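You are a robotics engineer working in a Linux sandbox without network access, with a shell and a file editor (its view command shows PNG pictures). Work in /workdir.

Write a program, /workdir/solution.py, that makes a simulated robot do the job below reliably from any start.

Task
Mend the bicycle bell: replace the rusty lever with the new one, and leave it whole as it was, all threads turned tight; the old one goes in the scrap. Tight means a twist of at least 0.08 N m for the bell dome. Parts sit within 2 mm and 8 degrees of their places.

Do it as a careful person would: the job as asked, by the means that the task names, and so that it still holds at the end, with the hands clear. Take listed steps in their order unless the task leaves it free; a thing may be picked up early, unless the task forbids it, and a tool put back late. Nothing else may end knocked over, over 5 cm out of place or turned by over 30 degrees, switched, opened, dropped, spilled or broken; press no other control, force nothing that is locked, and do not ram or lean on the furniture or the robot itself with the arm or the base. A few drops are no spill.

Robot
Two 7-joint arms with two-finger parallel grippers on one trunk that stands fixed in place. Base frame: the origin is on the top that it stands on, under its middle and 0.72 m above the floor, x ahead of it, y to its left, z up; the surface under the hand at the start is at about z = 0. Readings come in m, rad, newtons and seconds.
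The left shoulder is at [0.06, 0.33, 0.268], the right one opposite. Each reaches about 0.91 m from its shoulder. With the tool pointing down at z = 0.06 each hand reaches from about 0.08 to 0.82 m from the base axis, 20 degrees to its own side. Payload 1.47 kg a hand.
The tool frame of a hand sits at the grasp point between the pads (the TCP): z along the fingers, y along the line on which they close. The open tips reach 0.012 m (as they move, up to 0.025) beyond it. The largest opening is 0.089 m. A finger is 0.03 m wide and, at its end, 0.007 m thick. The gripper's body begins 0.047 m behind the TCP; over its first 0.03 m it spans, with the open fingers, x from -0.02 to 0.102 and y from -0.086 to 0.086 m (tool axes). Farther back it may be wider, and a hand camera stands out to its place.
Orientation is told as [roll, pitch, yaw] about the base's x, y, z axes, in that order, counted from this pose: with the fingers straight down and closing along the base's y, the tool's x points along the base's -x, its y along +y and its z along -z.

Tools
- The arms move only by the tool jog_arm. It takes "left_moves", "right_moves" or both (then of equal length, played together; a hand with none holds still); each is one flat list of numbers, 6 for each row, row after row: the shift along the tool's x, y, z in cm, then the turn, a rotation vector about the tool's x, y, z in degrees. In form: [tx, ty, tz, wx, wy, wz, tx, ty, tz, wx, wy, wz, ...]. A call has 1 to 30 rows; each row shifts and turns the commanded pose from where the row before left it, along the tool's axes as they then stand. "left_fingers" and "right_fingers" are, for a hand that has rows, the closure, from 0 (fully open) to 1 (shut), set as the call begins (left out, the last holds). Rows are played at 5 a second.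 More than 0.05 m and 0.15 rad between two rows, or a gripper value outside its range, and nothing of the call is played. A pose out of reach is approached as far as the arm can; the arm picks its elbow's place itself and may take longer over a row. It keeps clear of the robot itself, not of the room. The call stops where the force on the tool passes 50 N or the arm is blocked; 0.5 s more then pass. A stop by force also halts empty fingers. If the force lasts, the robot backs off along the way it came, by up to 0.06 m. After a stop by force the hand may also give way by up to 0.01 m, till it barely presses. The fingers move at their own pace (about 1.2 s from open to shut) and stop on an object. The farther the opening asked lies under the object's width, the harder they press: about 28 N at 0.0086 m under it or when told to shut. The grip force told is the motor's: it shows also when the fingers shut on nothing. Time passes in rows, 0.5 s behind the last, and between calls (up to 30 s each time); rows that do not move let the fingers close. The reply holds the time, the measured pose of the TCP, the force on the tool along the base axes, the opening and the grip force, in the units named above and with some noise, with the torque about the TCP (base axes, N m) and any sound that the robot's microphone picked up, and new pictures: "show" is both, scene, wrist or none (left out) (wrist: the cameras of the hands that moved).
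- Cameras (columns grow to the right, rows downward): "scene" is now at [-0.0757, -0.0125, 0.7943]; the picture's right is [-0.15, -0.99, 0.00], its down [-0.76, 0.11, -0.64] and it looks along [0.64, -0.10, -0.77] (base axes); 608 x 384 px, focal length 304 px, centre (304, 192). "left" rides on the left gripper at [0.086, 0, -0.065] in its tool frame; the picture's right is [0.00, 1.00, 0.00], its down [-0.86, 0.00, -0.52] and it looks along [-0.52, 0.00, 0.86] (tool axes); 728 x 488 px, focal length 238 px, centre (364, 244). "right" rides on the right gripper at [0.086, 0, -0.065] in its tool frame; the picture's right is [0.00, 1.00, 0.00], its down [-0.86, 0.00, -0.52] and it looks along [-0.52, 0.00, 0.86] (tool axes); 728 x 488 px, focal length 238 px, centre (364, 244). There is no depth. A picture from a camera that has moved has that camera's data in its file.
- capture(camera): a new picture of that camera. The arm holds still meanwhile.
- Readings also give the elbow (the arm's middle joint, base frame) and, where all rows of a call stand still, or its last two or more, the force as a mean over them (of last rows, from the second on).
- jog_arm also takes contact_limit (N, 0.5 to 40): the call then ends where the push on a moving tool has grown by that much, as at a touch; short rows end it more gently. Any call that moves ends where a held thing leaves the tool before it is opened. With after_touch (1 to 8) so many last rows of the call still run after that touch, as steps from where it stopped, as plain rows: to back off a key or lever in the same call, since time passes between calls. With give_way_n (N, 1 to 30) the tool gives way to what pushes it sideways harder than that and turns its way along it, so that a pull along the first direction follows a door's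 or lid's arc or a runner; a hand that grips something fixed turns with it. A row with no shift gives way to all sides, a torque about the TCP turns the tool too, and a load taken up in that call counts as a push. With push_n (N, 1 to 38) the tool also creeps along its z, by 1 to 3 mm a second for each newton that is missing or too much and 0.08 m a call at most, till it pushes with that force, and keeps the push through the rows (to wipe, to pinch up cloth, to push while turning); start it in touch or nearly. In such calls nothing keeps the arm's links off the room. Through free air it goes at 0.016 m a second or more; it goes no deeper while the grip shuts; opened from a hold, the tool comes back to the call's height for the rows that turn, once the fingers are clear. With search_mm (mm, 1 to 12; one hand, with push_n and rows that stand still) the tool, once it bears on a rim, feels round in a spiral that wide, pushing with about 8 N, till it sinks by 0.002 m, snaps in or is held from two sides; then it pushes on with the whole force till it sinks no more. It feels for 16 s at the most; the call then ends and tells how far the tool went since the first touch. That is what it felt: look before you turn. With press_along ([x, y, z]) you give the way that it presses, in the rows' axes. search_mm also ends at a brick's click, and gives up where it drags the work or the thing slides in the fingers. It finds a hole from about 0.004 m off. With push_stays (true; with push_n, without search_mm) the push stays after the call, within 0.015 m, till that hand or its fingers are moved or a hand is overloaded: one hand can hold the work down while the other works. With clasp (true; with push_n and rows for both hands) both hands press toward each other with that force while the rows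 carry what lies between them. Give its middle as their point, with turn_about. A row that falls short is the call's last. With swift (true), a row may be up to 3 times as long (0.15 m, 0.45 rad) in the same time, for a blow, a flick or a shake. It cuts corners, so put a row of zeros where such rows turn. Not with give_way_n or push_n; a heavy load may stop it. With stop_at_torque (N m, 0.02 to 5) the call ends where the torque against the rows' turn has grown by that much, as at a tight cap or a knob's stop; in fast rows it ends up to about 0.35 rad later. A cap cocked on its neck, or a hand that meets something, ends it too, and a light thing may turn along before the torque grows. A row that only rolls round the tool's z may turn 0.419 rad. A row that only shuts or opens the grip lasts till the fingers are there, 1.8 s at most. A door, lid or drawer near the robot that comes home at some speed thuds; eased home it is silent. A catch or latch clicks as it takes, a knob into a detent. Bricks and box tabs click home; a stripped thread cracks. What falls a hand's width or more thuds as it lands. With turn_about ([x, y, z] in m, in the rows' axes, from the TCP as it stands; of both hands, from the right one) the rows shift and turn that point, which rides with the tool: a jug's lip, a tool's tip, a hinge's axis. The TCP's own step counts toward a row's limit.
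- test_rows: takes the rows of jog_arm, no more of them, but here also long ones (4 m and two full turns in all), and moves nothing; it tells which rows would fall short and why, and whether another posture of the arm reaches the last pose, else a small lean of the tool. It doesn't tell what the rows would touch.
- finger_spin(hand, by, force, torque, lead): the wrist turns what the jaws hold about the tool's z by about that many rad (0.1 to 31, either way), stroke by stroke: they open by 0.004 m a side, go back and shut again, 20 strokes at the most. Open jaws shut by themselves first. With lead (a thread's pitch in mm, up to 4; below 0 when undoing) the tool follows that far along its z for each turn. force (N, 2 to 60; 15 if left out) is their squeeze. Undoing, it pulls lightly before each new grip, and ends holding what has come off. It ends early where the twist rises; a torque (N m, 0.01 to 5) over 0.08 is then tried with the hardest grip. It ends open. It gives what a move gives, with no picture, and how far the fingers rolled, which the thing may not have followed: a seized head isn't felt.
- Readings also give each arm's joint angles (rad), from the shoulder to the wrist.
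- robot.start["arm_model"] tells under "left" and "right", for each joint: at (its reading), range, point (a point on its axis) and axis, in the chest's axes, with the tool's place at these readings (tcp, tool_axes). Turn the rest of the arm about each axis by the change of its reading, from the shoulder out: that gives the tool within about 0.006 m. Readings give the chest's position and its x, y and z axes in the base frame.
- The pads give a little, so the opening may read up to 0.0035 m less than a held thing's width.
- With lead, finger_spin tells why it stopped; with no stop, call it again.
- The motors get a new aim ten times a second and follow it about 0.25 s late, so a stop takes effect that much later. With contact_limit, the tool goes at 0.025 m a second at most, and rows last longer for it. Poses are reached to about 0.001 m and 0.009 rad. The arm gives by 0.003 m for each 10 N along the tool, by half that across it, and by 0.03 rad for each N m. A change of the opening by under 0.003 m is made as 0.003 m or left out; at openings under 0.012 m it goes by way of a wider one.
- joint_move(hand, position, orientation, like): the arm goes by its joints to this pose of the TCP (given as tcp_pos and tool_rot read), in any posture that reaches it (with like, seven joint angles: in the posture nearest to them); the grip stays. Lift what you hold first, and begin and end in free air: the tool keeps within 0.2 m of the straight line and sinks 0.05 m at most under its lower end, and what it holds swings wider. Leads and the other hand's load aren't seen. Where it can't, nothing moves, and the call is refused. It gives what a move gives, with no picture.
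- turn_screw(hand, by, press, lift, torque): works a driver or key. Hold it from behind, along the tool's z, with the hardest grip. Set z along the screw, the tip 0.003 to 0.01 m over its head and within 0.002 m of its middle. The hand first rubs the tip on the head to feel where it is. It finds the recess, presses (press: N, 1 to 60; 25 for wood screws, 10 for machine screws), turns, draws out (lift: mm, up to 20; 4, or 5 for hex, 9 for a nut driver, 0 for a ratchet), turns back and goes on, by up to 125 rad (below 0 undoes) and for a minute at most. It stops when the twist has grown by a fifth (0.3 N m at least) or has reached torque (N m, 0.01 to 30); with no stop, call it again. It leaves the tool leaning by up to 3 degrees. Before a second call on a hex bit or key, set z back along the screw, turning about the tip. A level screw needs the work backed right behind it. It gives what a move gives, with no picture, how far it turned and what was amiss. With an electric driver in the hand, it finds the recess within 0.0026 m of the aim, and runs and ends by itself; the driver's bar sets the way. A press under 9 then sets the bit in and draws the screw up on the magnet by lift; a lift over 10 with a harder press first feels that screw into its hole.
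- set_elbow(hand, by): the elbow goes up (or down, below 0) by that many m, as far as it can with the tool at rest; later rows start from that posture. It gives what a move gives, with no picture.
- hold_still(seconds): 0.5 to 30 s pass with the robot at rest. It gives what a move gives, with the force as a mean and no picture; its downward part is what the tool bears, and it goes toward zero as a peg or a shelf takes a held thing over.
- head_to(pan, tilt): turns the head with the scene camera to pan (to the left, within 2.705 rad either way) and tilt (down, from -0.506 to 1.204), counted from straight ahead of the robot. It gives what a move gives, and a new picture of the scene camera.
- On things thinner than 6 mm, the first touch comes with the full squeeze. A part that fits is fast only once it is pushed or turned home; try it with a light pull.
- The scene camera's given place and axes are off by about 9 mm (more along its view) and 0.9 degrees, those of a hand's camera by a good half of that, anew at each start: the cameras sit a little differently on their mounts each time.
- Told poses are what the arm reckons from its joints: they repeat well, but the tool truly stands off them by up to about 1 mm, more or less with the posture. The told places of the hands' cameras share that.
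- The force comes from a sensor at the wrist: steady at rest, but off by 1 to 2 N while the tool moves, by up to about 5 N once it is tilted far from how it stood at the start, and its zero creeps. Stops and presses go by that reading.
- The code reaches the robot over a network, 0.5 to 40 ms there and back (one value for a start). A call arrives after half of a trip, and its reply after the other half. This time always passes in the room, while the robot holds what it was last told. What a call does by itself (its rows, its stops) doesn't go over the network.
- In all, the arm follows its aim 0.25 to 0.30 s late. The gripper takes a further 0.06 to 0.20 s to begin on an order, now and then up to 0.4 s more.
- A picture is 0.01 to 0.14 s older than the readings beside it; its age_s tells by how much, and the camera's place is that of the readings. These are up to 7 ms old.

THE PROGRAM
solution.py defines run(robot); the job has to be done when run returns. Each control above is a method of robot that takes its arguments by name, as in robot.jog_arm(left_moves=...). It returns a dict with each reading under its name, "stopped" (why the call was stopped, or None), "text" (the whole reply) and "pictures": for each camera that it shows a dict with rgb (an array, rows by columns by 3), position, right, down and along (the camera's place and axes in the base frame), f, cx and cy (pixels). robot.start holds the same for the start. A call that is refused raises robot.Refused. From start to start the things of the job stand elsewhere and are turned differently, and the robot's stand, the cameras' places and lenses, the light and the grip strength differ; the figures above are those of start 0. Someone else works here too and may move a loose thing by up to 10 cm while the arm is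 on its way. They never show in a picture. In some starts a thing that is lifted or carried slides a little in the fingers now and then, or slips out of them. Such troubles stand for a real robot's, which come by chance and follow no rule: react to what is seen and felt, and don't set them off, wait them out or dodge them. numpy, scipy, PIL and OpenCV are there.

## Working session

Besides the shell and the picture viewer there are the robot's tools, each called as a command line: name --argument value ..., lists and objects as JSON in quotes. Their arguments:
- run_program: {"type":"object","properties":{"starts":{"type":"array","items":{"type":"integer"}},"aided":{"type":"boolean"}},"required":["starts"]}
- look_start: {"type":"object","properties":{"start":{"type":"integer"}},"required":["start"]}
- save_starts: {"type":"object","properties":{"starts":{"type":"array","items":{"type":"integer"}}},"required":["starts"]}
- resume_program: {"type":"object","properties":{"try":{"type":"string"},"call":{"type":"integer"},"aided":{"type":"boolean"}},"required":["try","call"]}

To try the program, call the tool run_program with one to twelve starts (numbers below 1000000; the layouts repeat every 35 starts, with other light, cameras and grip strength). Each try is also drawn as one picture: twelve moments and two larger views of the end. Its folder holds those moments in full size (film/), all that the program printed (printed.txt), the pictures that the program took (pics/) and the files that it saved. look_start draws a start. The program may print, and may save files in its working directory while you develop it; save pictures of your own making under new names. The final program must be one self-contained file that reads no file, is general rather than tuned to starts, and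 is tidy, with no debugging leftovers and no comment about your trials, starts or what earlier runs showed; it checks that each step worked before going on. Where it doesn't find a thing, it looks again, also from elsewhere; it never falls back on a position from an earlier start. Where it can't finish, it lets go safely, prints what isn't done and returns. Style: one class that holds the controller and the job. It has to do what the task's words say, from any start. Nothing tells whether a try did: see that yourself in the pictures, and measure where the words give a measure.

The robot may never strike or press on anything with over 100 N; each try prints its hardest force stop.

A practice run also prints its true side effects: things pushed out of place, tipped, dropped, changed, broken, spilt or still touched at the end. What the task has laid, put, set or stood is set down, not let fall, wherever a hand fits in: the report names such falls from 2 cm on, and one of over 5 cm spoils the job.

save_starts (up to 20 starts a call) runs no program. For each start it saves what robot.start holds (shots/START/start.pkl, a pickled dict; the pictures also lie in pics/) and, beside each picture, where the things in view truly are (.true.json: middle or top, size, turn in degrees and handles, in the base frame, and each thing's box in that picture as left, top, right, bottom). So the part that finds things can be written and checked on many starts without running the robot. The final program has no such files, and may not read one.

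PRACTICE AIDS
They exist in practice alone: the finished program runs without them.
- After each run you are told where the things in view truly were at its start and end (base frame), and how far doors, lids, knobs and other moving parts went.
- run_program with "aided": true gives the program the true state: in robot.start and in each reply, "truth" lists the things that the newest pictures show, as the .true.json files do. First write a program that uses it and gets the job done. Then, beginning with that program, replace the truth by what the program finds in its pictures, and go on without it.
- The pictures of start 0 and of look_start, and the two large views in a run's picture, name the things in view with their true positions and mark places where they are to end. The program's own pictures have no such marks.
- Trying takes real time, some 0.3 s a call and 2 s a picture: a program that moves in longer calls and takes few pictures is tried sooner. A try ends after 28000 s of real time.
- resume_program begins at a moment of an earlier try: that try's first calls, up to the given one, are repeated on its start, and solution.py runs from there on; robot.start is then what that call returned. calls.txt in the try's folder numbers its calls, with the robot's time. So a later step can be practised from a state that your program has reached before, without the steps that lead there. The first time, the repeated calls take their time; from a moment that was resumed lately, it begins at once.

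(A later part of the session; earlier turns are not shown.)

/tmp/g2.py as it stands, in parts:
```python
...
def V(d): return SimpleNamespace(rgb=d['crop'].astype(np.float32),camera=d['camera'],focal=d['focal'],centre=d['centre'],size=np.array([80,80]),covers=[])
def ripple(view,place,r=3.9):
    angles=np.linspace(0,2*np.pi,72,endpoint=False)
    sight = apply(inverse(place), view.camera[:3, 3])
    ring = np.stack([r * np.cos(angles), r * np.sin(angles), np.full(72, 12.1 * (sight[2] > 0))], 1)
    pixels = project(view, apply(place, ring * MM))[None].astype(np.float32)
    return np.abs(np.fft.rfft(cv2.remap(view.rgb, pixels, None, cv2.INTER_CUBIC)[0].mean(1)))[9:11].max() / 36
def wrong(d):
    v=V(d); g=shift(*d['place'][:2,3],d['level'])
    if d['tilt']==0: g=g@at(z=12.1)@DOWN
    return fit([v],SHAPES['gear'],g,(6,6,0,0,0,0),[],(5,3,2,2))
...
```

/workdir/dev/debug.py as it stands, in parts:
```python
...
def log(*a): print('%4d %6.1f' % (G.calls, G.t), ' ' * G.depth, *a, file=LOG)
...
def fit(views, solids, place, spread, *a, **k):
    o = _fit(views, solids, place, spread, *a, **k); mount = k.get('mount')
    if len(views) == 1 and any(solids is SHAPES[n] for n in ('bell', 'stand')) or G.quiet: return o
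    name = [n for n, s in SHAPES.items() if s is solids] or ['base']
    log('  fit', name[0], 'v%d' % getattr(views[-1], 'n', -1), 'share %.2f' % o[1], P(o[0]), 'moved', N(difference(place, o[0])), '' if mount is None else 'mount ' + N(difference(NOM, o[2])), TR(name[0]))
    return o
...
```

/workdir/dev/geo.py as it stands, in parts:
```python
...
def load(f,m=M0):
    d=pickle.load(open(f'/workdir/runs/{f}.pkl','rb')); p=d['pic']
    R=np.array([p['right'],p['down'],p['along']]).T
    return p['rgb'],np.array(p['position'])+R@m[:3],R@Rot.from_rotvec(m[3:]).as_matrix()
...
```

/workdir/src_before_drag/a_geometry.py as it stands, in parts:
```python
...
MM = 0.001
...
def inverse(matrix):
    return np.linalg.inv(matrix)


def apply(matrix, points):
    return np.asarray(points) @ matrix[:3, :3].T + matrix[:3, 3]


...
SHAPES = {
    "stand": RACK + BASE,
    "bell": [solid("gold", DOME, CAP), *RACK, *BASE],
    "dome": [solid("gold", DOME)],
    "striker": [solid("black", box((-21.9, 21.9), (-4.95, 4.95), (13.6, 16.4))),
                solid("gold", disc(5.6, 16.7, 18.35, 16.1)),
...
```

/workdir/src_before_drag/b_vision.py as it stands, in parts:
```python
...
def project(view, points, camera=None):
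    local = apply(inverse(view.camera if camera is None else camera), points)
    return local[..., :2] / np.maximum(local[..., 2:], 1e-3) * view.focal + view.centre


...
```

```bash
cd /workdir; sed -n 1,450p src/d_job.py
```

```text
# ---------------------------------------------------------------- the robot at work

class BellMender:
    """The controller and the job. A step that does not work raises RuntimeError."""

    def __init__(self, robot):
        self.robot = robot
        self.state = robot.start
        self.hand = self.main_hand = "right"
        chest = pose(self.state["chest position"], np.array(self.state["chest axes"]).T)
        self.model = self.state["arm_model"]
        self.shoulders = {hand: apply(chest, self.model[hand]["point"][1]) for hand in HANDS}
        self.mounts = {}                            # the pose of each hand's camera in its tool
        self.places = {}                            # the poses of the things that lie about or sit in the bell
        self.lost = {}                              # the last poses of the things that have to be looked for
        self.seats = {}                             # where the parts belong
        self.seated = set()                         # the parts that are on their pins
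        self.load = self.held = self.grip = None    # the part in the hand, its pose in the tool, and the grip
        self.misses = []                            # tool poses at which a grip failed
        self.bare = np.zeros(CELLS.shape[:2], bool)
        self.table_edges = np.zeros((1, 3))
        self.level = 0.0

    # ------------------------------------------------------------ readings

    def tool(self):
        rotation = Rotation.from_euler("xyz", self.state[f"{self.hand}_tool_rot"]).as_matrix()
        return pose(self.state[f"{self.hand}_tcp_pos"], rotation) @ DOWN

    def width(self):
        return self.state[f"{self.hand}_grip_width"]

    def torque(self):
        return self.state[f"{self.hand}_ft_torque"][2]

    def polar(self, tool):
        return to_polar(self.shoulders[self.hand], tool)

    def look(self):
        """A new picture of the working hand's camera."""
        picture, tool = self.robot.capture(camera=self.hand)["pictures"][self.hand], self.tool()
        fingers = [solid("black", corners) for corners in [*finger_corners(self.width(), slack=1.0), PALM]]
        mount = self.mounts.setdefault(self.hand, inverse(tool) @ camera_of(picture))
        return view_of(picture, tool, mount, [(fingers, tool)])

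    def bodies(self, without=None):
        return [(SHAPES[name], place) for name, place in self.places.items() if name != without]

    def carried(self):
        return SHAPES[self.load], self.tool() @ self.held

    def holds(self, grip):
        return grip.least < self.width() < grip.width + 3 * MM

    def note(self, reply):
        """Takes over the readings after a move, and notices if the load is gone."""
        self.state = reply
        if self.load and ("left the tool" in (reply["stopped"] or "") or self.width() < self.grip.shut + 2 * MM):
            name, self.load = self.load, None
            self.lost[name] = self.tool() @ self.held
            raise RuntimeError(f"the {name} slipped out of the fingers")

    # ------------------------------------------------------------ moving

    def rows(self, poses):
        """The steps that lead from where the tool is through the poses."""
        return [difference(a, b) for a, b in zip([self.tool(), *poses], poses)]

    def moves(self, rows):
        return {f"{self.hand}_moves": (np.array(rows) * np.repeat([100, 1 / DEG], 3)).ravel().tolist()}

    def jog(self, rows, opening=None, **options):
        """Plays rows of steps. Tells whether the robot stopped on the way."""
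        if opening is not None:
            options[f"{self.hand}_fingers"] = float(np.clip(1 - opening / WIDEST, 0, 1))
        for first in range(0, len(rows), 30):
            self.note(self.robot.jog_arm(**self.moves(rows[first:first + 30]), **options))
            if self.state["stopped"]:
                return True
        return False

    def stay(self, rows=1, **options):
        return self.jog(np.zeros((rows, 6)), **options)

    def slide(self, target, step=0.02, **options):
        return self.jog(self.rows(line(self.tool(), target, step)), **options)

    def rise(self, height, step=0.02, **options):
        return self.slide(shift(z=height) @ self.tool(), step, **options)

    def spin(self, angle, step=22.5 * DEG, **options):
        """Sets the fingers, then turns the upright tool about its axis, anticlockwise seen from above."""
        count = int(np.ceil(abs(angle) / step - 0.05))
        return self.jog([np.zeros(6)] + [np.eye(6)[5] * -angle / max(count, 1)] * count, **options)

    def touch_down(self, target, early, late):
        """Goes straight down to a pose, the last of the way by feel. Tells how far over it the tool met something."""
        if not self.slide(shift(z=early) @ target, 5 * MM, contact_limit=4):
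            self.slide(shift(z=-late) @ target, 1 * MM, contact_limit=2)
        return self.tool()[2, 3] - target[2, 3]

    def follow(self, path, opening):
        """Travels along a path. The elbow swings out as the hand turns, so it is raised again on the way."""
        for leg in np.array_split(path, len(path) // 16 + 1):
            if self.jog(self.rows(leg), opening) or np.linalg.norm(self.tool()[:3, 3] - leg[-1][:3, 3]) > 0.01:
                raise RuntimeError("the hand did not get to where it was sent")
            arm = arm_points(self.shoulders[self.hand], self.tool())
            if arm is not None and arm[7, 2] - self.state[f"{self.hand}_elbow"][2] > 0.015:
                self.note(self.robot.set_elbow(hand=self.hand, by=0.3))

    def over_table(self, points):
        return (points[..., :2] @ self.table_edges[:, :2].T + self.table_edges[:, 2] <= 0).all()

    def clear(self, poses, opening, near=False, without=None):
        """Whether the arm reaches all the poses while it, the hand and its load keep off the table and the things.

        With near, they may come close. A leaning hand has to stay over the table: what is beside that is not known.
        """
        shoulder, hand = self.shoulders[self.hand], hand_points(opening)
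        arms = [arm_points(shoulder, tool) for tool in poses]
        if any(arm is None for arm in arms) or any(wrist_stretched(shoulder, tool) for tool in poses):
            return False
        if self.load:
            hand = np.concatenate([hand, apply(self.held, corners_of(SHAPES[self.load]))])
        points, arms = np.concatenate([apply(tool, hand) for tool in poses]), np.concatenate(arms)
        if points[:, 2].min() < self.level or arms[:, 2].min() < self.level + 0.05:
            return False
        if any(tilt_of(tool @ DOWN) > 20 * DEG for tool in poses):
            if not all(self.over_table(body[body[:, 2] < 0.2]) for body in (points, arms)):
                return False
        for name, place in self.places.items():
            solids = SHAPES[name] + (GUARD if name == "stand" and not near else [])
            room = 2 * MM if near else ROOM.get(name, 4 * MM)
            if name != without and (gap(points, solids, place, room) < room or gap(arms, solids, place) < ARM_ROOM):
                return False
        return True

    def route(self, target, opening, onward):
        """A free way to a pose (to some height, round the shoulder, and on to it) that the arm can go on from."""
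        start, end = self.polar(self.tool()), self.polar(target)
        low, high = sorted((start[2], end[2]))
        heights = [high, *np.arange(high + 0.03, HIGH + 0.05, 0.04), *np.arange(low, high, 0.05)[::-1]]
        for bow, height in product((0.0, 0.1), heights):
            across = [from_polar(self.shoulders[self.hand], *place) for place in sweep(start, end, height, bow)]
            away, onto = line(self.tool(), across[0], 0.03), across[1:] + line(across[-1], target, 0.03)
            if self.clear(onto if height >= start[2] else away + onto, opening):
                path = away + onto
                probe = path[::len(path) // 24 + 1] + [target, *onward]
                verdict = self.robot.test_rows(**self.moves(self.rows(probe)))["text"]
                return path if "every row is in reach" in verdict else None
        return None

    def go(self, target, opening=None, goal=None, without=None):
        """Travels to a pose, if there is a way there and from there straight on to the goal. Tells whether it went.

        The thing named by without does not count as in the way to the goal.
        """
        width = self.width() if opening is None else opening
        onward = [] if goal is None else line(target, shift(z=2.5 * MM) @ goal, 0.01)
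        if not (15 * DEG < self.polar(target)[3] < 345 * DEG and self.clear([target], width)
                and (not onward or self.clear(onward, width, True, without))):
            return False
        if abs(width - self.width()) > 0.01:
            self.stay(opening=opening)              # the test of reach goes by the fingers as they stand
        path = self.route(target, width, onward[-1:])
        if path:
            self.follow(path, opening)
        return bool(path)

    def swing(self, radius, azimuth, twist, height=HIGH + 0.03):
        """Goes by the joints, high over everything, to a posture with the elbow up."""
        target = from_polar(self.shoulders[self.hand], radius, azimuth, height, twist)
        if np.abs(difference(self.tool(), target)).max() < 0.02:
            return
        sign = np.sign(self.model[self.hand]["axis"][0][2])
        move = dict(hand=self.hand, position=target[:3, 3].tolist(), orientation=[0, 0, float(wrap(azimuth + twist))],
                    like=[float(sign * azimuth), -0.4, 0.0, 1.9, 0.0, 1.5, float(sign * (np.pi - twist))])
        self.rise(max(HIGH + 0.03 - self.tool()[2, 3], 0), 0.03)
        try:
            self.note(self.robot.joint_move(**move))
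        except self.robot.Refused:
            self.slide(pose(target[:3, 3], self.tool()[:3, :3]), 0.03)
            self.note(self.robot.joint_move(**move))

    def stand_aside(self, hand):
        self.hand = hand
        self.swing(0.26, np.sign(self.shoulders[hand][1]) * 65 * DEG, np.pi, 0.45)

    def use(self, hand):
        """Takes the other arm out of the way and brings this one over the bell."""
        self.stand_aside(HANDS[hand == "left"])
        self.hand = hand
        radius, azimuth = self.polar(self.places["stand"])[:2]
        self.swing(np.clip(radius, 0.25, 0.52), azimuth, 45 * DEG)

    # ------------------------------------------------------------ finding the bell

    def lookouts(self, place, height, twist):
        """Tool poses from which to look at a place: over it, or else from higher up and nearer to the bell."""
        toward = (self.places["stand"] - place)[:3, 3] / max(distance(self.places["stand"], place), 0.15)
        for back, up in [(0, 0), (0, 0.06), (0.06, 0.06), (0.12, 0.08)] if height < HIGH else [(0, 0)]:
            radius, azimuth = self.polar(pose(back * toward) @ place)[:2]
            radius = np.clip(radius, 0.22, 0.78 if height < 0.12 else 0.67 if height < HIGH else 0.52)
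            aside = 0.06 / radius * np.sign(np.pi - twist) * (height >= HIGH)
            lean = outward(np.interp(radius, [0.67, 0.78], [0, 27]) * DEG, twist)
            yield from_polar(self.shoulders[self.hand], radius, azimuth + aside, self.level + height + up, twist, *lean)

    def look_round(self, place, height):
        """Pictures from over a place, with the hand turned all ways; from high up, also from both sides of it."""
        twists = np.array([45, 135, 225, 315])[::1 if self.polar(self.tool())[3] < np.pi else -1] * DEG
        return [self.look() for twist in twists
                if any(self.go(target, WIDEST) for target in self.lookouts(place, height, twist))]

    def look_with_head(self):
        """Pictures of the whole table, with both arms out of the way."""
        for hand in HANDS:
            self.stand_aside(hand)
        return [view_of(self.robot.head_to(pan=pan, tilt=0.95)["pictures"]["scene"]) for pan in (0.0, -0.8, 0.8)]

    def spot_bell(self, views):
        """The score and the pose of what looks most like the bell on its stand."""
        poses = stances(SHAPES["bell"], UP, self.level, 10)
        found = [pair for view in views for pair in sightings(view, SHAPES["bell"], poses, [], np.zeros(2), 1.0)]
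        return max(found, key=lambda pair: pair[0], default=(0.0, None))

    def find_bell(self):
        """Finds the bell and brings the nearer hand over it. Returns that hand's pictures of all around."""
        score, place = self.spot_bell(view_of(picture) for picture in self.robot.start["pictures"].values())
        for _ in range(3):
            if score < 0.3:
                score, place = self.spot_bell(self.look_with_head())
            if place is None:
                continue
            self.places["stand"] = place
            self.main_hand = min(HANDS, key=lambda hand: distance(pose(self.shoulders[hand]), place))
            self.use(self.main_hand)
            views = self.look_round(place, HIGH)
            score, place = self.spot_bell(views)
            if score < 0.45:
                score = 0.0
            elif distance(place, self.places["stand"]) < 0.06:
                self.places["stand"] = place
                return views
        raise RuntimeError("the bell was not found")

    def calibrate(self, views, spread, guesses=None):
        """Fits the stand's pose and the mount of the hand's camera to pictures of the bell from several sides."""
        shape = SHAPES["bell" if "dome" in self.seated else "stand"]
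        others = [(SHAPES[name], self.places[name]) for name in self.seated - {"dome"}]
        if guesses:
            guesses = [fit([view], shape, guess, (10, 10, 5, 1, 1, 6), others, (10, 6, 3, 2))[0]
                       for view, guess in zip(views, guesses)]
        place, share, mount = fit(views, shape, self.places["stand"], spread, others, (10, 6, 3, 2, 2),
                                  mount=self.mounts.get(self.hand), guesses=guesses)
        if share < 0.6:
            raise RuntimeError("the stand does not look as it should")
        self.mounts[self.hand] = mount
        return place

    def set_stand(self, place):
        self.places["stand"], self.level = place, place[2, 3]
        self.seats = {name: place @ part.seat for name, part in PARTS.items()}
        self.places.update({name: self.seats[name] for name in self.seated})

    def feel_dome(self):
        """How much higher than expected the dome's top is, by a touch of the shut fingers."""
        top = self.seats["dome"] @ shift(z=DOME_TOP - CAP[2, 3] + tip_reach(0))
        for spin in spins("dome"):
            target = top @ spin @ DOWN
            if self.go(shift(z=0.02) @ target, 0.0):
                height = self.touch_down(target, 6 * MM, 6 * MM)
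                touched = self.state["stopped"]
                self.rise(0.02)
                if touched and abs(height) < 6 * MM:
                    return height
                break
        raise RuntimeError("the dome was not felt where it was seen")

    def survey(self, *names):
        """Measures the bell, and finds the free table, the leaflet and the named things."""
        self.places, self.lost, self.seated, self.level = {}, {}, set(PARTS) - {"new lever"}, 0.0
        views = self.find_bell()
        self.set_stand(self.places["stand"])
        guesses = [self.spot_bell([view]) for view in views]
        guesses = [place if score > 0.4 else self.places["stand"] for score, place in guesses]
        self.set_stand(self.calibrate(views, (10, 10, 1, 0, 0, 6), guesses))
        cells = np.dstack([CELLS, np.full(CELLS.shape[:2], self.level)])
        bare = np.any([shows(view, "table", cells) for view in views], 0)
        self.bare, self.table_edges = table_top(bare, [shoulder[:2] for shoulder in self.shoulders.values()])
        leaflet = find_leaflet(views, bare, self.places["stand"])
        if leaflet is not None:
            self.places["leaflet"] = leaflet
        views += self.look_round(self.places["stand"], 0.145)
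        self.set_stand(self.calibrate(views, (3, 3, 1, 0, 0, 2)))
        self.set_stand(shift(z=self.feel_dome()) @ self.places["stand"])
        self.set_stand(self.calibrate(views, (3, 3, 0, 0, 0, 2)))
        for name in names:
            self.locate(name, views)

    # ------------------------------------------------------------ finding loose things

    def clues(self, name, views, rests, step):
        """What looks like a thing lying on the table: (score, pose, picture), the likeliest first."""
        solids, others, near = SHAPES[name], self.bodies(name), self.places["stand"][:2, 3]
        found = [(score, place, view) for view, up in product(views, rests)
                 for score, place in sightings(view, solids, stances(solids, up, self.level, step), others, near, 0.7)
                 if self.over_table(place[:3, 3])]
        return sorted(found, key=lambda clue: -clue[0])

    def locate(self, name, views):
        """Notes where the pictures show a thing standing upright; if they do not, it counts as lost."""
        fits = [fit([view], SHAPES[name], place, (6, 6, 0, 0, 0, 10), self.bodies(name))
                for score, place, view in self.clues(name, views, [UP], 10)[:3] if score > 0.3]
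        place, share, _ = max(fits, key=lambda result: result[1], default=(None, 0.0, None))
        if share > 0.5:
            self.places[name] = place
        else:
            self.lost[name] = self.places["stand"]

    def lose(self, name):
        """Notes that a thing has to be looked for."""
        if name in self.places:
            self.lost[name] = self.places.pop(name)
        self.seated.discard(name)

    def confirm(self, name):
        """Checks by a picture that a thing is where it is thought to be, and measures it there. If not, it is lost."""
        last = self.places[name]
        flat_disc = name in PARTS and not PARTS[name].period and abs(last[2, 2]) > 0.97
        spread = (*((0.4, 0.4, 1.5) if name in self.seated else (6, 6, 0)), 0, 0, 0 if flat_disc else 10)
        view, others = self.look(), self.bodies(name) + ([self.carried()] if self.load else [])
        place, share, _ = max((fit([view], SHAPES[name], last, spread, others, reaches, pose(last[:3, 3]))
                               for reaches in ((5, 3, 2, 2), (12, 8, 5, 3, 2))), key=lambda result: result[1])
        moved = np.linalg.norm(place[:3, 3] - last[:3, 3])
        flipped = name == "gear" and self.stands(name) and gear_is_reversed([view], place)
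        if flipped or not (share > 0.4 and moved < 2 * MM or share > 0.6 and name not in self.seated):
            self.lose(name)
            return False
        self.places[name] = pose(last[:3, 3], place[:3, :3]) if name in self.seated else place
        return True

    def inspect(self, name, near):
        """Looks closely at a place from all sides. If a lost thing lies there, notes how, and tells so."""
        ledges = [("tray", 0.08, TRAY_FLOOR), ("stand", 0.09, 5.8 * MM), ("stand", 0.05, POST[2, 3])]
        heights = [0.0] + [height for thing, radius, height in ledges
                           if thing in self.places and distance(self.places[thing], near) < radius]
        views, seat = self.look_round(near, heights[-1] + 0.08), self.seats.get(name)
        vacant = name in PARTS and all(PARTS[other] is not PARTS[name] for other in self.seated)
        guesses = [seat] if vacant and distance(seat, near) < 0.06 else []
        if guesses and name == "dome":
            guesses += [self.places["stand"] @ spin @ HUNG for spin in spins(name)]
        score, place = recognise(views, SHAPES[name], RESTS[name], self.level + np.array(heights), self.bodies(),
                                 near[:2, 3], guesses)
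        if place is None:
            return False
        on_pin = bool(guesses) and distance(place, seat) < 2.5 * MM and tilt_of(place) < 8 * DEG
        on_pin = on_pin and -2 * MM < place[2, 3] - seat[2, 3] < PARTS[name].pin
        if score < (0.4 if on_pin or name == "tray" else 0.6 if len(views) > 1 else 0.8):
            return False
        if on_pin:
            raised = place[2, 3] - seat[2, 3]
            place = shift(z=raised * (raised > 2 * MM)) @ seat @ turn(z=difference(seat, place)[5])
            self.seated.add(name)
        elif name == "gear" and gear_is_reversed(views, place):
            place = place @ at(z=12.1) @ DOWN
        last = self.lost.pop(name)
        self.places[name] = turned_like(name, place, seat if on_pin else last) if name in PARTS else place
        return True

    def suspects(self, name):
        """Places at which a lost thing may lie, as seen from over its last place and then from all round the bell."""
        stand, last = self.places["stand"], self.lost[name]
        if last[2, 3] < self.level + 0.04:
            yield last
        elif distance(last, stand) < 0.03:
            yield stand
        stations = [(stand, HIGH)] + [(stand @ at(yaw=yaw) @ shift(0.2), HIGH) for yaw in (270, 180, 90, 0)]
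        for place, height in [(last, 0.19), *stations]:
            for score, guess, _ in self.clues(name, self.look_round(place, height), RESTS[name], 30)[:12]:
                if score > 0.3:
                    yield middle_of(SHAPES[name], guess)
            yield from (last, stand)

    def search(self, name):
        """Inspects the places at which a lost thing may lie. Tells whether it is found."""
        tried = []
        for place in self.suspects(name):
            if all(distance(place, other) > 0.03 for other in tried):
                if self.inspect(name, place):
                    return True
                tried.append(place)
        return False

    def call_other_hand(self):
        """Brings the other hand over the bell in place of the main one, and measures how its camera sits."""
        self.use(HANDS[self.main_hand == "left"])
        self.calibrate(self.look_round(self.places["stand"], HIGH), (0.5, 0.5, 0.5, 0, 0, 0))

    def find_lost(self):
        for name in list(self.lost):
            if not self.search(name):
                self.call_other_hand()
                if not self.search(name):
                    raise RuntimeError(f"the {name} was not found")
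                self.use(self.main_hand)

    def stands(self, name):
        """Whether a part is known to stand upright on the table."""
        place = self.places.get(name)
        return place is not None and tilt_of(place) < 8 * DEG and place[2, 3] < self.level + 3 * MM

    def in_tray(self, name):
        middle = inverse(self.places["tray"]) @ middle_of(SHAPES[name], self.places[name])
        return np.abs(middle[:2, 3]).max() < 50 * MM and middle[2, 3] < 24 * MM

    # ------------------------------------------------------------ what the hand holds

    def has_slid(self, view):
        """Whether a picture shows the load turned or shifted between the fingers. If so, notes how it sits now."""
        solids, last = self.carried()
        pinch = self.tool() @ shift(z=tip_reach(self.grip.width) - 4 * MM)
        place, share = last, 0.0
        for pitch, drop in ((0, 0), (0, 4), (-7, 2), (7, 2), (-15, 3), (15, 3), (-24, 5), (24, 5)):
            guess = pinch @ shift(z=drop * MM) @ turn(y=pitch * DEG) @ inverse(pinch) @ last
            other, better, _ = fit([view], solids, guess, (1, 1, 2, 1, 8, 1), self.bodies(), axes=pinch)
            if better > share + 0.1:
                place, share = other, better
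        change = difference(pinch, place @ inverse(last) @ pinch)
        limit = (9 if self.load == "gear" else 3.5) * DEG
        if share < 0.45 or (abs(change[4]) < limit and abs(change[2]) < 2 * MM):
            return False
        self.held = inverse(self.tool()) @ place
        return True

    def measure_load(self, view):
        """Finds exactly how the load sits in the fingers. The hand can make up for a small part's slight lean."""
        if self.has_slid(view) and (self.load == "dome" or tilt_of(DOWN @ self.held) > 10 * DEG):
            raise RuntimeError(f"the {self.load} has slid in the fingers")
        solids, last = self.carried()
        spread = (3, 1, 0.3, 0.5, 4 if self.load == "striker" else 1, 1)
        fits = [fit([view], solids, last @ at(x), spread, self.bodies()) for x in (0, -3, 3)]
        place, share, _ = max(fits, key=lambda result: result[1])
        if share < 0.4:
            raise RuntimeError(f"the {self.load} does not sit in the fingers as it should")
        self.held = inverse(self.tool()) @ place

    def measure_seat(self, name, view):
        """The seat of a part as this very picture shows it."""
```

```bash
cd /workdir; sed -n 451,890p src/d_job.py
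```

```text
        others = [(RACK, self.places["stand"]), *self.bodies("stand"), self.carried()]
        place, share, _ = fit([view], BASE, self.places["stand"], (0.3, 0.3, 0, 0, 0, 0.1), others, (3, 2, 2))
        return place @ PARTS[name].seat if share > 0.5 else self.seats[name]

    # ------------------------------------------------------------ taking

    def good_grips(self, name):
        """The grips with which the main hand can work at a part's seat."""
        shoulder, spare = self.shoulders[self.main_hand], 20 * DEG + STROKE * (name == "dome")
        targets = [(grip, self.seats[name] @ grip.tool) for grip in fitting_grips(name)]
        grips = [grip for grip, target in targets if arm_points(shoulder, target) is not None
                 and spare < to_polar(shoulder, target)[3] < 2 * np.pi - spare]
        if not grips:
            raise RuntimeError(f"the seat of the {name} is out of reach")
        return grips

    def has_missed(self, target):
        ways = [difference(target, miss) for miss in self.misses]
        return any(np.linalg.norm(way[:3]) < 3 * MM and np.linalg.norm(way[3:]) < 10 * DEG for way in ways)

    def close_on(self, name, grip):
        """Moves in over a part and grips it."""
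        target = self.places[name] @ grip.tool
        self.slide(target @ shift(z=-0.03), opening=grip.opening)
        if not self.slide(target, 5 * MM, contact_limit=4) or difference(self.tool(), target)[2] < 1.5 * MM:
            self.stay(opening=grip.shut)
            if self.holds(grip):
                return
        self.misses.append(target)
        raise RuntimeError(f"the fingers did not get hold of the {name}")

    def take_up(self, name, grip):
        """Notes the gripped part as the load, centred between the fingers."""
        self.load, self.grip = name, grip
        self.held = inverse(self.tool()) @ self.places.pop(name)
        self.held[1, 3] = inverse(grip.tool)[1, 3]
        self.seated.discard(name)

    def pick(self, name, grips, turns=(np.eye(4),)):
        """Picks a loose part up with the first grip that gets at it, turned by one of the turns. Tells if one does."""
        for spin, grip in product(turns, grips):
            target = self.places[name] @ spin @ grip.tool
            if not self.has_missed(target) and self.go(target @ BACK, grip.opening, target, name):
                self.places[name] = self.places[name] @ spin
                if not self.confirm(name):
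                    raise RuntimeError(f"the {name} is not where it was")
                self.close_on(name, grip)
                self.take_up(name, grip)
                self.slide(self.tool() @ BACK)
                return True
        return False

    def reach_seat(self, name):
        """Brings the open fingers over a part in the bell and measures how that is turned. Returns the grip."""
        for grip in sorted(self.good_grips(name), key=lambda grip: self.has_missed(self.places[name] @ grip.tool)):
            if self.go(shift(z=HOVER) @ self.places[name] @ grip.tool, grip.opening):
                if not self.confirm(name):
                    raise RuntimeError(f"the {name} is not seen in the bell")
                return grip
        raise RuntimeError(f"the hand does not get at the {name}")

    def lift_out(self, name):
        grip = self.reach_seat(name)
        self.close_on(name, grip)
        if name == "dome":
            self.unscrew(grip)
        self.take_up(name, grip)
        if self.rise(LIFT, 5 * MM, contact_limit=10):
            raise RuntimeError(f"the {name} does not come off")

    def drags(self, name):
        """Tool poses that press on a part, each with a shift into the open for which the hand has room."""
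        offsets = CELLS - middle_of(SHAPES[name], self.places[name])[:2, 3]
        ring = np.abs(np.linalg.norm(offsets, axis=-1) - 0.05) < CELL / 2
        ways = [shift(*offset) for offset in offsets[ring][np.argsort(-self.room()[ring])[:12:3]]]
        for target in presses(name, self.places[name]):
            if not self.has_missed(target) and self.clear([target], 0.0, True, name):
                free = [way for way in ways if self.clear(line(target, way @ target, 0.01), 0.0, True, name)]
                yield from ((target, way) for way in free[:1])

    def drag(self, name):
        """Presses the shut fingers on a part and draws it a little into the open. Tells whether they get at it."""
        for target, way in self.drags(name):
            if self.go(target @ BACK, 0.0, target, name):
                self.misses.append(target)
                press = {"push_n": 3, "press_along": (-target[2, :3]).tolist()}
                self.slide(target, 5 * MM, contact_limit=2)
                self.stay(8, **press)
                self.slide(way @ self.tool(), 3 * MM, **press)
                self.slide(self.tool() @ BACK)
                self.places[name] = way @ self.places[name]
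                self.lose(name)
                return True
        return False

    def fetch(self, name):
        """Moves a part that lies awkwardly to a handy spot, and as far upright as one grip allows."""
        grips = list(loose_grips(name, self.places[name]))
        if not (self.pick(name, grips) or self.drag(name)):
            self.call_other_hand()
            if not (self.pick(name, grips) or self.drag(name)):
                raise RuntimeError(f"neither hand gets at the {name}")
        if self.load:
            self.lay_down()
        if self.hand != self.main_hand:
            self.use(self.main_hand)

    def take(self, name):
        """Gets a part into the main hand, with a grip that fits it into the bell."""
        for _ in range(8):
            self.find_lost()
            if name in self.seated:
                self.lift_out(name)
                return
            if tilt_of(self.places[name]) < 8 * DEG:
                if self.pick(name, self.good_grips(name), spins(name)):
                    return
                self.shun(self.places[name])
            self.fetch(name)
        raise RuntimeError(f"the {name} cannot be got into the hand as is needed")

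    # ------------------------------------------------------------ putting down

    def let_go(self, place):
        """Opens the fingers, notes where the load stays, and draws the hand back."""
        name, self.load = self.load, None
        self.places[name] = place
        self.stay(opening=self.grip.opening)
        self.rise(0.01, 5 * MM)
        self.rise(HOVER - 0.01)

    def leave_on(self, level):
        """Lets go of the load where it touches a level. It counts as lost unless it is seen to stand right there."""
        name, place = self.load, self.tool() @ self.held
        upright = tilt_of(place) < 30 * DEG
        self.let_go(shift(*place[:2, 3], level) @ turn(z=yaw_of(place)) if upright else place)
        if not (upright and self.confirm(name) and distance(self.places[name], place) < 5 * MM):
            self.lose(name)

    def resting(self, spot, twist, *lean):
        """The tool pose with this twist and lean that rests the load on a spot."""
        tool, solids = from_polar(self.shoulders[self.hand], *self.polar(spot)[:2], 0, twist, *lean), SHAPES[self.load]
        lowest = min(bottom_of(solids, tool @ self.held), apply(tool, hand_points(self.grip.width))[:, 2].min())
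        return pose(spot[:3, 3] - [*middle_of(solids, tool @ self.held)[:2, 3], lowest]) @ tool

    def twists(self, across=False):
        """Twists of the hand, all round or only those at which it pitches across the arm's plane; the nearest first."""
        now = self.polar(self.tool())[3]
        twists = [90 * DEG, 270 * DEG] if across else (now + np.arange(8) * 45 * DEG) % (2 * np.pi)
        return sorted(twists, key=lambda twist: abs(twist - now))

    def is_cramped(self, spot):
        """Whether the main arm could not work over a spot, for want of reach or of room."""
        arm = arm_points(self.shoulders[self.main_hand], spot @ shift(z=0.02) @ DOWN)
        return arm is None or any(gap(arm, *body) < ARM_ROOM + 2 * MM for body in self.bodies())

    def shun(self, spot):
        self.bare[np.linalg.norm(CELLS - spot[:2, 3], axis=-1) < 0.02] = False

    def room(self):
        """For each cell, how far the bare table goes round it."""
        return cv2.distanceTransform(self.bare.astype(np.uint8), cv2.DIST_L2, 5) * CELL

    def free_spots(self):
        """Places on the bare table with room around them, the handiest first."""
        spots = CELLS[::2, ::2][self.room()[::2, ::2] > 0.06]
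        for name, place in self.places.items():
            spots = spots[np.linalg.norm(spots - place[:2, 3], axis=1) > (0.14 if name == "tray" else 0.085)]
        cost = np.linalg.norm(spots - self.places["stand"][:2, 3], axis=1)
        for hand in HANDS:
            radius = np.linalg.norm(spots - self.shoulders[hand][:2], axis=1)
            cost += 3 * np.abs(radius - np.clip(radius, 0.28, 0.62 if hand in (self.hand, self.main_hand) else None))
        return sorted((shift(*spot, self.level) for spot in spots[np.argsort(cost)[:480:3]]), key=self.is_cramped)[:80]

    def reach_spot(self):
        """Brings the load over a free spot, as upright as may be and handy for the next grip. Returns spot and pose.

        The hand leans far only across the arm's plane, where the wrist has the most room.
        """
        best, good = setting_pitch(self.load, self.held, self.grip.width)[0], self.good_grips(self.load)[0].tool
        for pitch, spot in product((best, 0.8 * best, 0.5 * best, 0.0), self.free_spots()):
            across = abs(pitch) > 20 * DEG or tilt_of(DOWN @ turn(y=pitch) @ self.held) > 20 * DEG
            for twist in self.twists(across):
                target = self.resting(spot, twist, 0, pitch)
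                handy = 40 * DEG < to_polar(self.shoulders[self.main_hand], target @ self.held @ good)[3] < 320 * DEG
                if (handy or across) and self.go(shift(z=LIFT) @ target, goal=target):
                    return spot, target
        raise RuntimeError(f"there is no free spot for the {self.load}")

    def tip_over(self):
        """Presses the rim of the leaning dome on the table and draws it along, which turns it between the fingers."""
        start, back = self.tool(), self.carried()[1][:3, 2] * [-1, -1, 0]
        step = pose(back / np.linalg.norm(back) * 0.01)
        for _ in range(6):
            onward = step @ self.tool()
            if onward[2, 3] > start[2, 3] - 5 * MM and self.clear([shift(z=7 * MM) @ onward], self.width()):
                self.slide(onward, 1 * MM, push_n=9, press_along=(-start[2, :3]).tolist())

    def lay_down(self):
        """Sets the load down on the table."""
        spot, target = self.reach_spot()
        for _ in range(4):
            view = self.look()
            if not self.has_slid(view):
                if not is_littered(view, spot, [self.carried()]):
                    break
                self.shun(spot)
            spot, target = self.reach_spot()
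        self.touch_down(target, 5 * MM, 6 * MM)
        if self.load == "dome" and 35 * DEG < tilt_of(self.carried()[1]) < 85 * DEG:
            self.tip_over()
        self.leave_on(self.level)

    # ------------------------------------------------------------ the thread

    def wind_back(self, grip, angle):
        """Lets go of the dome and turns the hand to the start of a stroke."""
        start = self.seats["dome"] @ turn(z=angle) @ grip.tool
        self.spin(wrap(yaw_of(start) - yaw_of(self.tool())), opening=grip.opening)
        if np.linalg.norm(difference(self.tool(), start)[:3]) > 0.7 * MM:
            self.slide(start)

    def stroke(self, grip, angle, step=22.5 * DEG, **options):
        """Grips the dome and turns it. Tells whether the robot stopped on the way."""
        stopped = self.spin(angle, step, opening=grip.shut, **options)
        if not self.holds(grip):
            raise RuntimeError("the fingers do not hold the dome")
        return stopped

    def unscrew(self, grip):
        """Turns the dome stroke by stroke till a light pull lifts it. If it has caught, it is run in a little first.

        The strokes are counted, so that it can end turned as it was.
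        """
        for count in range(40):
            self.wind_back(grip, -STROKE)
            self.stroke(grip, 2 * STROKE)
            if abs(self.torque()) > CAUGHT:
                self.wind_back(grip, STROKE)
                self.stroke(grip, -STROKE, 7.5 * DEG, stop_at_torque=0.06)
            elif not self.rise(4 * MM, 1.1 * MM, contact_limit=2.5):
                self.places["dome"] = self.tool() @ inverse(grip.tool) @ turn(z=(2 * count + 1) * STROKE + RESERVE)
                return
        raise RuntimeError("the dome does not come off")

    def screw_on(self, grip):
        """Turns the dome down its thread till it is tight."""
        for count in range(30):
            self.wind_back(grip, STROKE)
            press = {} if count else {"push_n": 3}
            if self.stroke(grip, -2 * STROKE, 7.5 * DEG, stop_at_torque=0.06, **press) and self.tighten(grip):
                return
        raise RuntimeError("the dome does not get tight")

    def tighten(self, grip):
        """Turns the dome on in small steps till the torque is well over what is asked. Tells whether it got there."""
        self.wind_back(grip, STROKE)
        rest = [self.torque()]
        for _ in range(2):
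            self.stay()
            rest.append(self.torque())
        torques = [0.0]
        for _ in range(25):
            self.stroke(grip, -2 * DEG, 2 * DEG)
            torques.append(self.torque() - np.mean(rest))
            if np.mean(torques[-2:]) > TIGHT:
                return True
        return False

    # ------------------------------------------------------------ the steps of the job

    def set_aside(self, name):
        """Takes a part out of the bell and stands it on the table."""
        if not self.stands(name):
            self.take(name)
            self.lay_down()
        if not self.stands(name):
            raise RuntimeError(f"the {name} does not stand where it was put")

    def reach_tray(self):
        """Brings the load over the tray, leaning out if that is far. Returns the pose that rests it there."""
        spot = self.places["tray"] @ shift(z=TRAY_FLOOR)
        pitch = setting_pitch(self.load, self.held, self.grip.width)[0]
        for lean, extra, twist in product((0, 15, 25, 35, 45), (pitch, 0.0), self.twists()):
            target = self.resting(spot, twist, *outward(lean * DEG, twist) + [0, extra])
            if self.go(shift(z=HOVER) @ target, goal=target):
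                return target
        raise RuntimeError("the hand does not reach the tray")

    def scrap(self, name):
        """Sets a part down in the tray."""
        if name in self.seated or not self.pick(name, loose_grips(name, self.places[name])):
            if self.in_tray(name):
                return
            self.take(name)
        target, before = self.reach_tray(), self.places["tray"]
        if not self.confirm("tray"):
            raise RuntimeError("the tray is not where it was")
        self.touch_down(pose(self.places["tray"][:3, 3] - before[:3, 3]) @ target, 6 * MM, 6 * MM)
        self.rise(1.5 * MM)
        self.leave_on(self.level + TRAY_FLOOR)
        self.find_lost()
        if not self.in_tray(name):
            raise RuntimeError(f"the {name} is not in the tray")

    def slip_on(self, name, seat):
        """Lowers the load over its pin till it sits."""
        target = seat @ inverse(self.held)
        down = (inverse(target)[:3, :3] @ [0, 0, -1]).tolist()
        self.slide(shift(z=PARTS[name].pin + 5 * MM) @ target, 5 * MM)
        self.slide(shift(z=-1 * MM) @ target, 1 * MM, contact_limit=1.5)
        for feel, slack in ((False, 1.3 * MM), (False, 2.5 * MM), (True, 1.3 * MM), (False, 2.5 * MM)):
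            height = self.tool()[2, 3] - target[2, 3]
            if feel and height > PARTS[name].pin - 3 * MM:
                self.stay(5, push_n=5, search_mm=3, press_along=down)
            else:
                self.stay(min(8 + int(max(height, 0) / 1.3 / MM), 30), push_n=4, give_way_n=1, press_along=down)
            slack = 4 * MM if name == "dome" else slack
            if self.tool()[2, 3] - target[2, 3] > slack and self.has_slid(self.look()):
                target = seat @ inverse(self.held)
            if self.carried()[1][2, 3] - seat[2, 3] < slack:
                if distance(self.carried()[1], seat) < 4 * MM:
                    return
                break
        raise RuntimeError(f"the {name} does not go onto its pin")

    def bring_in(self, name):
        """Takes a part and lowers it into its seat, where it stays in the fingers."""
        self.take(name)
        self.measure_load(self.look())
        if not self.go(shift(z=LIFT) @ self.seats[name] @ inverse(self.held)):
            raise RuntimeError(f"the hand does not get the {name} to the bell")
        view = self.look()
        self.measure_load(view)
        self.slip_on(name, self.measure_seat(name, view))

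    def leave_in_seat(self, name):
        self.seated.add(name)
        self.let_go(self.seats[name])
        if not self.confirm(name):
            raise RuntimeError(f"the {name} is not seen in its seat")

    def install(self, name):
        """Puts a part on its pin, unless it is all the way down on that already."""
        if name not in self.seated or self.places[name][2, 3] > self.seats[name][2, 3] + MM:
            self.bring_in(name)
            self.leave_in_seat(name)

    def straighten(self, name):
        """Checks how a part in the bell is turned, and turns it to its place if it is off."""
        self.install(name)
        for _ in range(3):
            grip = self.reach_seat(name)
            if abs(difference(self.seats[name], self.places[name])[5]) < 3 * DEG:
                return
            self.close_on(name, grip)
            self.take_up(name, grip)
            self.jog(self.rows(line(self.tool(), self.seats[name] @ inverse(self.held), 1 * MM, 0.03)))
            self.leave_in_seat(name)
        raise RuntimeError(f"the {name} does not stay straight")

    def screw_down(self, name):
        """Checks the works, puts the dome on, turns it tight, and feels that it sits as low as it did at first."""
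        self.set_aside(name)
        self.straighten("new lever")
        self.straighten("striker")
        self.bring_in(name)
        self.load, self.places[name] = None, self.seats[name]
        self.seated.add(name)
        self.screw_on(self.grip)
        self.stay(opening=self.grip.opening)
        self.rise(HOVER)
        if self.feel_dome() > 1.3 * MM:
            raise RuntimeError("the dome sits too high")

    # ------------------------------------------------------------ the job, and its mishaps

    def withdraw(self):
        """Draws the hand up out of what it was doing. Tells whether it was held back."""
        if not self.load:
            self.stay(opening=min(self.width() + PLAY, WIDEST))
        height = np.clip(self.level + 0.16 - self.tool()[2, 3], 0, LIFT if self.load else HOVER)
        return self.rise(height, 5 * MM, contact_limit=10)

    def recover(self, name):
        """Empties the hand after a mishap with a part, and stops trusting in where that is."""
        if not self.load:
            self.lose(name)
        if self.withdraw() and self.load:
            self.let_go(self.tool() @ self.held)
            self.lose(name)
        if self.load:
            self.lay_down()
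        if "stand" in self.places:
            self.use(self.main_hand)

    def persist(self, step, *names):
        """Does a step, after each mishap anew. Tells whether it worked in the end."""
        for attempt in range(ATTEMPTS):
            try:
                if attempt:
                    self.recover(names[0])
                if step != self.survey:
                    self.find_lost()
                step(*names)
                return True
            except Exception as mishap:
                print(f"Mishap: {mishap}.")
        return False

    def give_up(self):
        """Sets down what the hand holds, right where it is, and takes the hand away."""
        try:
            if self.load:
                self.touch_down(shift(z=self.level - bottom_of(*self.carried())) @ self.tool(), 6 * MM, 6 * MM)
                self.let_go(self.tool() @ self.held)
            self.withdraw()
        except (RuntimeError, self.robot.Refused) as mishap:
            print(f"Mishap: {mishap}.")

    def mend(self):
        steps = [("find the bell, the {} and the {}", self.survey, "tray", "new lever"),
                 *(("take the {} off", self.set_aside, name) for name in ("dome", "striker", "gear")),
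                 ("put the {} in the scrap", self.scrap, "rusty lever"),
                 *(("fit the {}", self.install, name) for name in ("new lever", "gear", "striker")),
                 ("screw the {} on tight", self.screw_down, "dome"),
                 ("set the {} straight", self.straighten, "new lever")]
        for index, (_, step, *names) in enumerate(steps):
            if not self.persist(step, *names):
                self.give_up()
                print("Not done:", "; ".join(text.format(*names) for text, _, *names in steps[index:]))
                return
        self.rise(0.1)
        print("The bell is mended and the rusty lever is in the scrap.")


def run(robot):
    BellMender(robot).mend()
```

```bash
cd /workdir; cat > /tmp/g5.py <<'EOF'
__name__='x'; exec(open('/tmp/g2.py').read())
angles=np.linspace(0,2*np.pi,72,endpoint=False)
def feat(view,place,RI=1.6,RO=2.8):
    place=fit([view],SHAPES['gear'][:1],place,(3,3,0,0,0,0))[0]
    sight = apply(inverse(place), view.camera[:3, 3]); side=np.sign(sight[2])
    lengths=np.arange(1.5,7.5,.1)
    def ring(r):
        p=np.stack(np.broadcast_arrays(r*np.cos(angles),r*np.sin(angles),7.25+side*(1.25+lengths[:,None])),-1)
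        return cv2.remap(view.rgb,project(view,apply(place,p*MM)).astype(np.float32),None,cv2.INTER_CUBIC).mean(2)
    k=(ring(RO)-ring(RI)).mean(1).argmax()
    rip=np.abs(np.fft.rfft(ring(3.9)[k]))[9:11].max()/36
    return lengths[k],rip,np.degrees(np.arccos(abs(sight[2])/np.linalg.norm(sight)))
rows=[]
for i,d in enumerate(D):
    v=V(d)
    for h,p in enumerate((d['place'],wrong(d)[0])):
        l,r,ang=feat(v,p)
        rows.append((i,h,d['tilt']==180,l,r,ang,ripple(v,p),d['d']))
rows=np.array(rows,float); np.save('/tmp/gf.npy',rows)
for h in (0,1):
  for rev in (0,1):
    for lo,hi in ((0,20),(20,35),(35,55),(55,90)):
        s=rows[(rows[:,1]==h)&(rows[:,2]==rev)&(rows[:,5]>=lo)&(rows[:,5]<hi)]
        if len(s): print(h,rev,lo,hi,len(s),'len',np.percentile(s[:,3],[0,5,50,95,100]).round(1),'rip',np.percentile(s[:,4],[0,5,50,95,100]).round(1))
EOF
python3 /tmp/g5.py
```

```text
0 0 0 20 20 len [1.5 1.5 3.2 5.  5.9] rip [0.2 0.2 0.8 1.5 1.9]
0 0 20 35 297 len [2.2 2.5 3.  3.6 4.1] rip [0.1 0.3 0.8 2.  3.5]
0 0 35 55 57 len [1.7 1.8 3.1 3.7 3.9] rip [0.1 0.3 0.7 2.  2.5]
0 0 55 90 1 len [1.6 1.6 1.6 1.6 1.6] rip [4.2 4.2 4.2 4.2 4.2]
0 1 0 20 10 len [4.5 4.6 5.5 6.1 6.1] rip [3.9 4.5 7.3 9.1 9.7]
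0 1 20 35 18 len [4.4 4.6 4.8 5.5 5.9] rip [ 0.5  1.4 11.7 25.6 26.2]
0 1 35 55 5 len [4.5 4.6 4.9 5.1 5.1] rip [ 1.1  1.6  5.8 23.6 23.7]
0 1 55 90 3 len [3.7 3.7 3.8 4.  4. ] rip [2.9 3.2 6.1 9.1 9.4]
1 0 0 20 20 len [1.5 1.5 3.2 6.  7.3] rip [0.2 0.2 0.7 1.3 1.5]
1 0 20 35 195 len [2.4 2.7 3.  3.6 4. ] rip [0.2 0.3 0.7 1.7 3.5]
1 0 35 55 156 len [2.  2.5 3.  3.6 4. ] rip [0.1 0.3 0.7 1.9 3.2]
1 0 55 90 4 len [2.2 2.4 3.6 4.4 4.5] rip [1.4 1.4 1.5 5.7 6.5]
1 1 0 20 10 len [4.6 4.6 5.4 6.2 6.5] rip [ 4.5  5.2  7.8  9.7 10.7]
1 1 20 35 18 len [4.  4.2 4.7 5.4 5.7] rip [ 0.4  1.6 13.6 28.6 28.9]
1 1 35 55 5 len [3.6 3.6 4.1 5.3 5.4] rip [ 1.1  1.8  6.1 29.6 30.5]
1 1 55 90 3 len [3.1 3.1 3.2 3.4 3.4] rip [ 2.8  3.3  7.1 11.8 12.3]
```

```bash
cd /workdir; cat > /tmp/g6.py <<'EOF'
import numpy as np
R=np.load('/tmp/gf.npy')
i,h,rev,l,r,ang,old,d=R.T
for L0,w in ((3.8,.5),(4.0,.5),(3.6,.3),(3.7,.25),(3.9,.3)):
  for r0 in (3,3.5):
    v=np.log(r/r0)/0.7+np.where(ang>20,(l-L0)/w,0)
    ok=ang<55
    print(L0,w,r0,'up max',np.sort(v[ok&(rev==0)])[-4:].round(2),'rev min',np.sort(v[ok&(rev==1)])[:5].round(2))
s=(rev==1)&(ang>20)&(r<4)
print(R[s].round(2))
s=(rev==0)&(ang>20)&(l>3.7)
print(R[s].round(2))
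EOF
python3 /tmp/g6.py
```

```text
3.8 0.5 3 up max [-0.84 -0.75 -0.68 -0.58] rev min [-0.29  0.38  0.49  0.58  0.8 ]
3.8 0.5 3.5 up max [-1.06 -0.97 -0.9  -0.8 ] rev min [-0.51  0.16  0.27  0.36  0.58]
4.0 0.5 3 up max [-1.03 -0.99 -0.98 -0.68] rev min [-0.69  0.09  0.38  0.58  0.62]
4.0 0.5 3.5 up max [-1.25 -1.21 -1.2  -0.9 ] rev min [-0.91 -0.13  0.16  0.36  0.4 ]
3.6 0.3 3 up max [-0.24 -0.23 -0.11  0.09] rev min [0.38 0.58 0.8  1.01 1.07]
3.6 0.3 3.5 up max [-0.46 -0.45 -0.33 -0.13] rev min [0.16 0.36 0.58 0.79 0.85]
3.7 0.25 3 up max [-0.43 -0.31 -0.24 -0.18] rev min [0.38 0.58 0.8  1.01 1.07]
3.7 0.25 3.5 up max [-0.65 -0.53 -0.46 -0.4 ] rev min [0.16 0.36 0.58 0.79 0.85]
3.9 0.3 3 up max [-1.03 -0.99 -0.91 -0.68] rev min [0.38 0.58 0.68 0.8  1.01]
3.9 0.3 3.5 up max [-1.25 -1.21 -1.13 -0.9 ] rev min [0.16 0.36 0.46 0.58 0.79]
[[3.700e+02 0.000e+00 1.000e+00 4.000e+00 2.900e+00 7.343e+01 2.300e+00
  1.500e-01]
 [3.700e+02 1.000e+00 1.000e+00 3.400e+00 2.840e+00 6.856e+01 2.060e+00
  1.500e-01]
 [4.030e+02 0.000e+00 1.000e+00 5.400e+00 2.330e+00 3.456e+01 2.370e+00
  1.600e-01]
 [4.030e+02 1.000e+00 1.000e+00 5.400e+00 2.730e+00 3.177e+01 2.390e+00
  1.600e-01]
 [4.040e+02 0.000e+00 1.000e+00 5.300e+00 1.550e+00 3.463e+01 7.800e-01
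  1.600e-01]
 [4.040e+02 1.000e+00 1.000e+00 5.400e+00 1.760e+00 3.180e+01 5.230e+00
  1.600e-01]
 [4.070e+02 0.000e+00 1.000e+00 5.100e+00 1.060e+00 4.247e+01 5.100e-01
  1.800e-01]
 [4.070e+02 1.000e+00 1.000e+00 5.400e+00 1.100e+00 3.940e+01 1.620e+00
  1.800e-01]
 [4.080e+02 0.000e+00 1.000e+00 5.300e+00 5.200e-01 2.666e+01 3.900e-01
  1.500e-01]
 [4.080e+02 1.000e+00 1.000e+00 5.100e+00 4.000e-01 2.427e+01 5.000e-01
  1.500e-01]
 [4.100e+02 0.000e+00 1.000e+00 4.900e+00 3.980e+00 4.265e+01 6.400e-01
  1.600e-01]]
[[1.100e+01 0.000e+00 0.000e+00 4.100e+00 7.900e-01 2.852e+01 4.900e-01
  1.400e-01]
 [1.400e+01 0.000e+00 0.000e+00 3.700e+00 8.600e-01 2.268e+01 7.800e-01
  1.500e-01]
 [1.600e+01 1.000e+00 0.000e+00 4.500e+00 1.360e+00 5.851e+01 5.670e+00
  9.000e-02]
 [1.900e+01 0.000e+00 0.000e+00 3.800e+00 1.460e+00 5.201e+01 1.670e+00
  2.000e-01]
 [1.900e+01 1.000e+00 0.000e+00 4.000e+00 1.460e+00 5.535e+01 4.480e+00
  2.000e-01]
 [2.700e+01 1.000e+00 0.000e+00 3.700e+00 5.800e-01 3.562e+01 2.120e+00
  1.600e-01]
 [3.400e+01 0.000e+00 0.000e+00 3.800e+00 6.600e-01 3.243e+01 6.200e-01
  1.600e-01]
 [3.400e+01 1.000e+00 0.000e+00 3.800e+00 5.800e-01 3.532e+01 7.800e-01
  1.600e-01]
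 [4.300e+01 0.000e+00 0.000e+00 3.800e+00 5.200e-01 2.417e+01 5.300e-01
  1.500e-01]
 [4.300e+01 1.000e+00 0.000e+00 3.800e+00 4.800e-01 2.646e+01 3.000e-01
  1.500e-01]
 [4.900e+01 0.000e+00 0.000e+00 3.900e+00 1.180e+00 4.116e+01 6.300e-01
  1.600e-01]
 [4.900e+01 1.000e+00 0.000e+00 4.000e+00 1.100e+00 4.463e+01 5.970e+00
  1.600e-01]
 [5.000e+01 0.000e+00 0.000e+00 3.700e+00 8.200e-01 4.144e+01 6.600e-01
  1.600e-01]
 [5.000e+01 1.000e+00 0.000e+00 3.700e+00 5.400e-01 4.498e+01 8.680e+00
  1.600e-01]
 [6.700e+01 0.000e+00 0.000e+00 3.800e+00 3.700e-01 3.038e+01 3.700e-01
  1.700e-01]
 [6.700e+01 1.000e+00 0.000e+00 3.900e+00 3.300e-01 3.287e+01 1.700e+00
  1.700e-01]
 [6.800e+01 0.000e+00 0.000e+00 3.900e+00 6.400e-01 3.255e+01 5.200e-01
  1.600e-01]
 [6.800e+01 1.000e+00 0.000e+00 3.800e+00 6.200e-01 3.545e+01 2.140e+00
  1.600e-01]
 [1.210e+02 0.000e+00 0.000e+00 3.800e+00 6.800e-01 2.210e+01 7.600e-01
  1.500e-01]
 [1.210e+02 1.000e+00 0.000e+00 3.700e+00 9.800e-01 2.433e+01 2.800e-01
  1.500e-01]
 [1.490e+02 1.000e+00 0.000e+00 3.700e+00 3.900e-01 3.394e+01 1.210e+00
  1.600e-01]
 [1.580e+02 0.000e+00 0.000e+00 3.700e+00 3.300e-01 4.751e+01 4.200e-01
  1.700e-01]
 [1.630e+02 1.000e+00 0.000e+00 3.800e+00 5.400e-01 2.995e+01 3.600e-01
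  1.400e-01]
 [1.650e+02 0.000e+00 0.000e+00 3.900e+00 1.270e+00 3.382e+01 1.340e+00
  1.500e-01]
 [1.800e+02 0.000e+00 0.000e+00 4.100e+00 3.800e-01 3.062e+01 5.600e-01
  1.600e-01]
 [1.800e+02 1.000e+00 0.000e+00 4.000e+00 3.500e-01 3.338e+01 1.560e+00
  1.600e-01]
 [2.190e+02 1.000e+00 0.000e+00 3.800e+00 5.200e-01 2.923e+01 7.500e-01
  1.600e-01]
 [2.840e+02 0.000e+00 0.000e+00 3.800e+00 5.300e-01 2.988e+01 4.200e-01
  1.700e-01]
 [2.840e+02 1.000e+00 0.000e+00 4.000e+00 5.200e-01 3.231e+01 9.100e-01
  1.700e-01]
 [2.880e+02 0.000e+00 0.000e+00 3.700e+00 8.300e-01 3.254e+01 8.500e-01
  2.000e-01]
 [2.880e+02 1.000e+00 0.000e+00 3.700e+00 7.400e-01 3.484e+01 6.800e-01
  2.000e-01]
 [2.890e+02 0.000e+00 0.000e+00 3.800e+00 2.000e+00 2.583e+01 2.090e+00
  1.700e-01]
 [2.910e+02 0.000e+00 0.000e+00 3.800e+00 6.900e-01 4.370e+01 5.800e-01
  1.900e-01]
 [2.910e+02 1.000e+00 0.000e+00 3.900e+00 6.700e-01 4.681e+01 3.040e+00
  1.900e-01]
 [3.840e+02 1.000e+00 0.000e+00 3.700e+00 4.400e-01 3.375e+01 9.800e-01
  1.500e-01]
 [3.940e+02 0.000e+00 0.000e+00 3.800e+00 2.200e-01 3.403e+01 2.400e-01
  1.600e-01]
 [3.940e+02 1.000e+00 0.000e+00 3.900e+00 2.000e-01 3.712e+01 7.700e-01
  1.600e-01]]
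```

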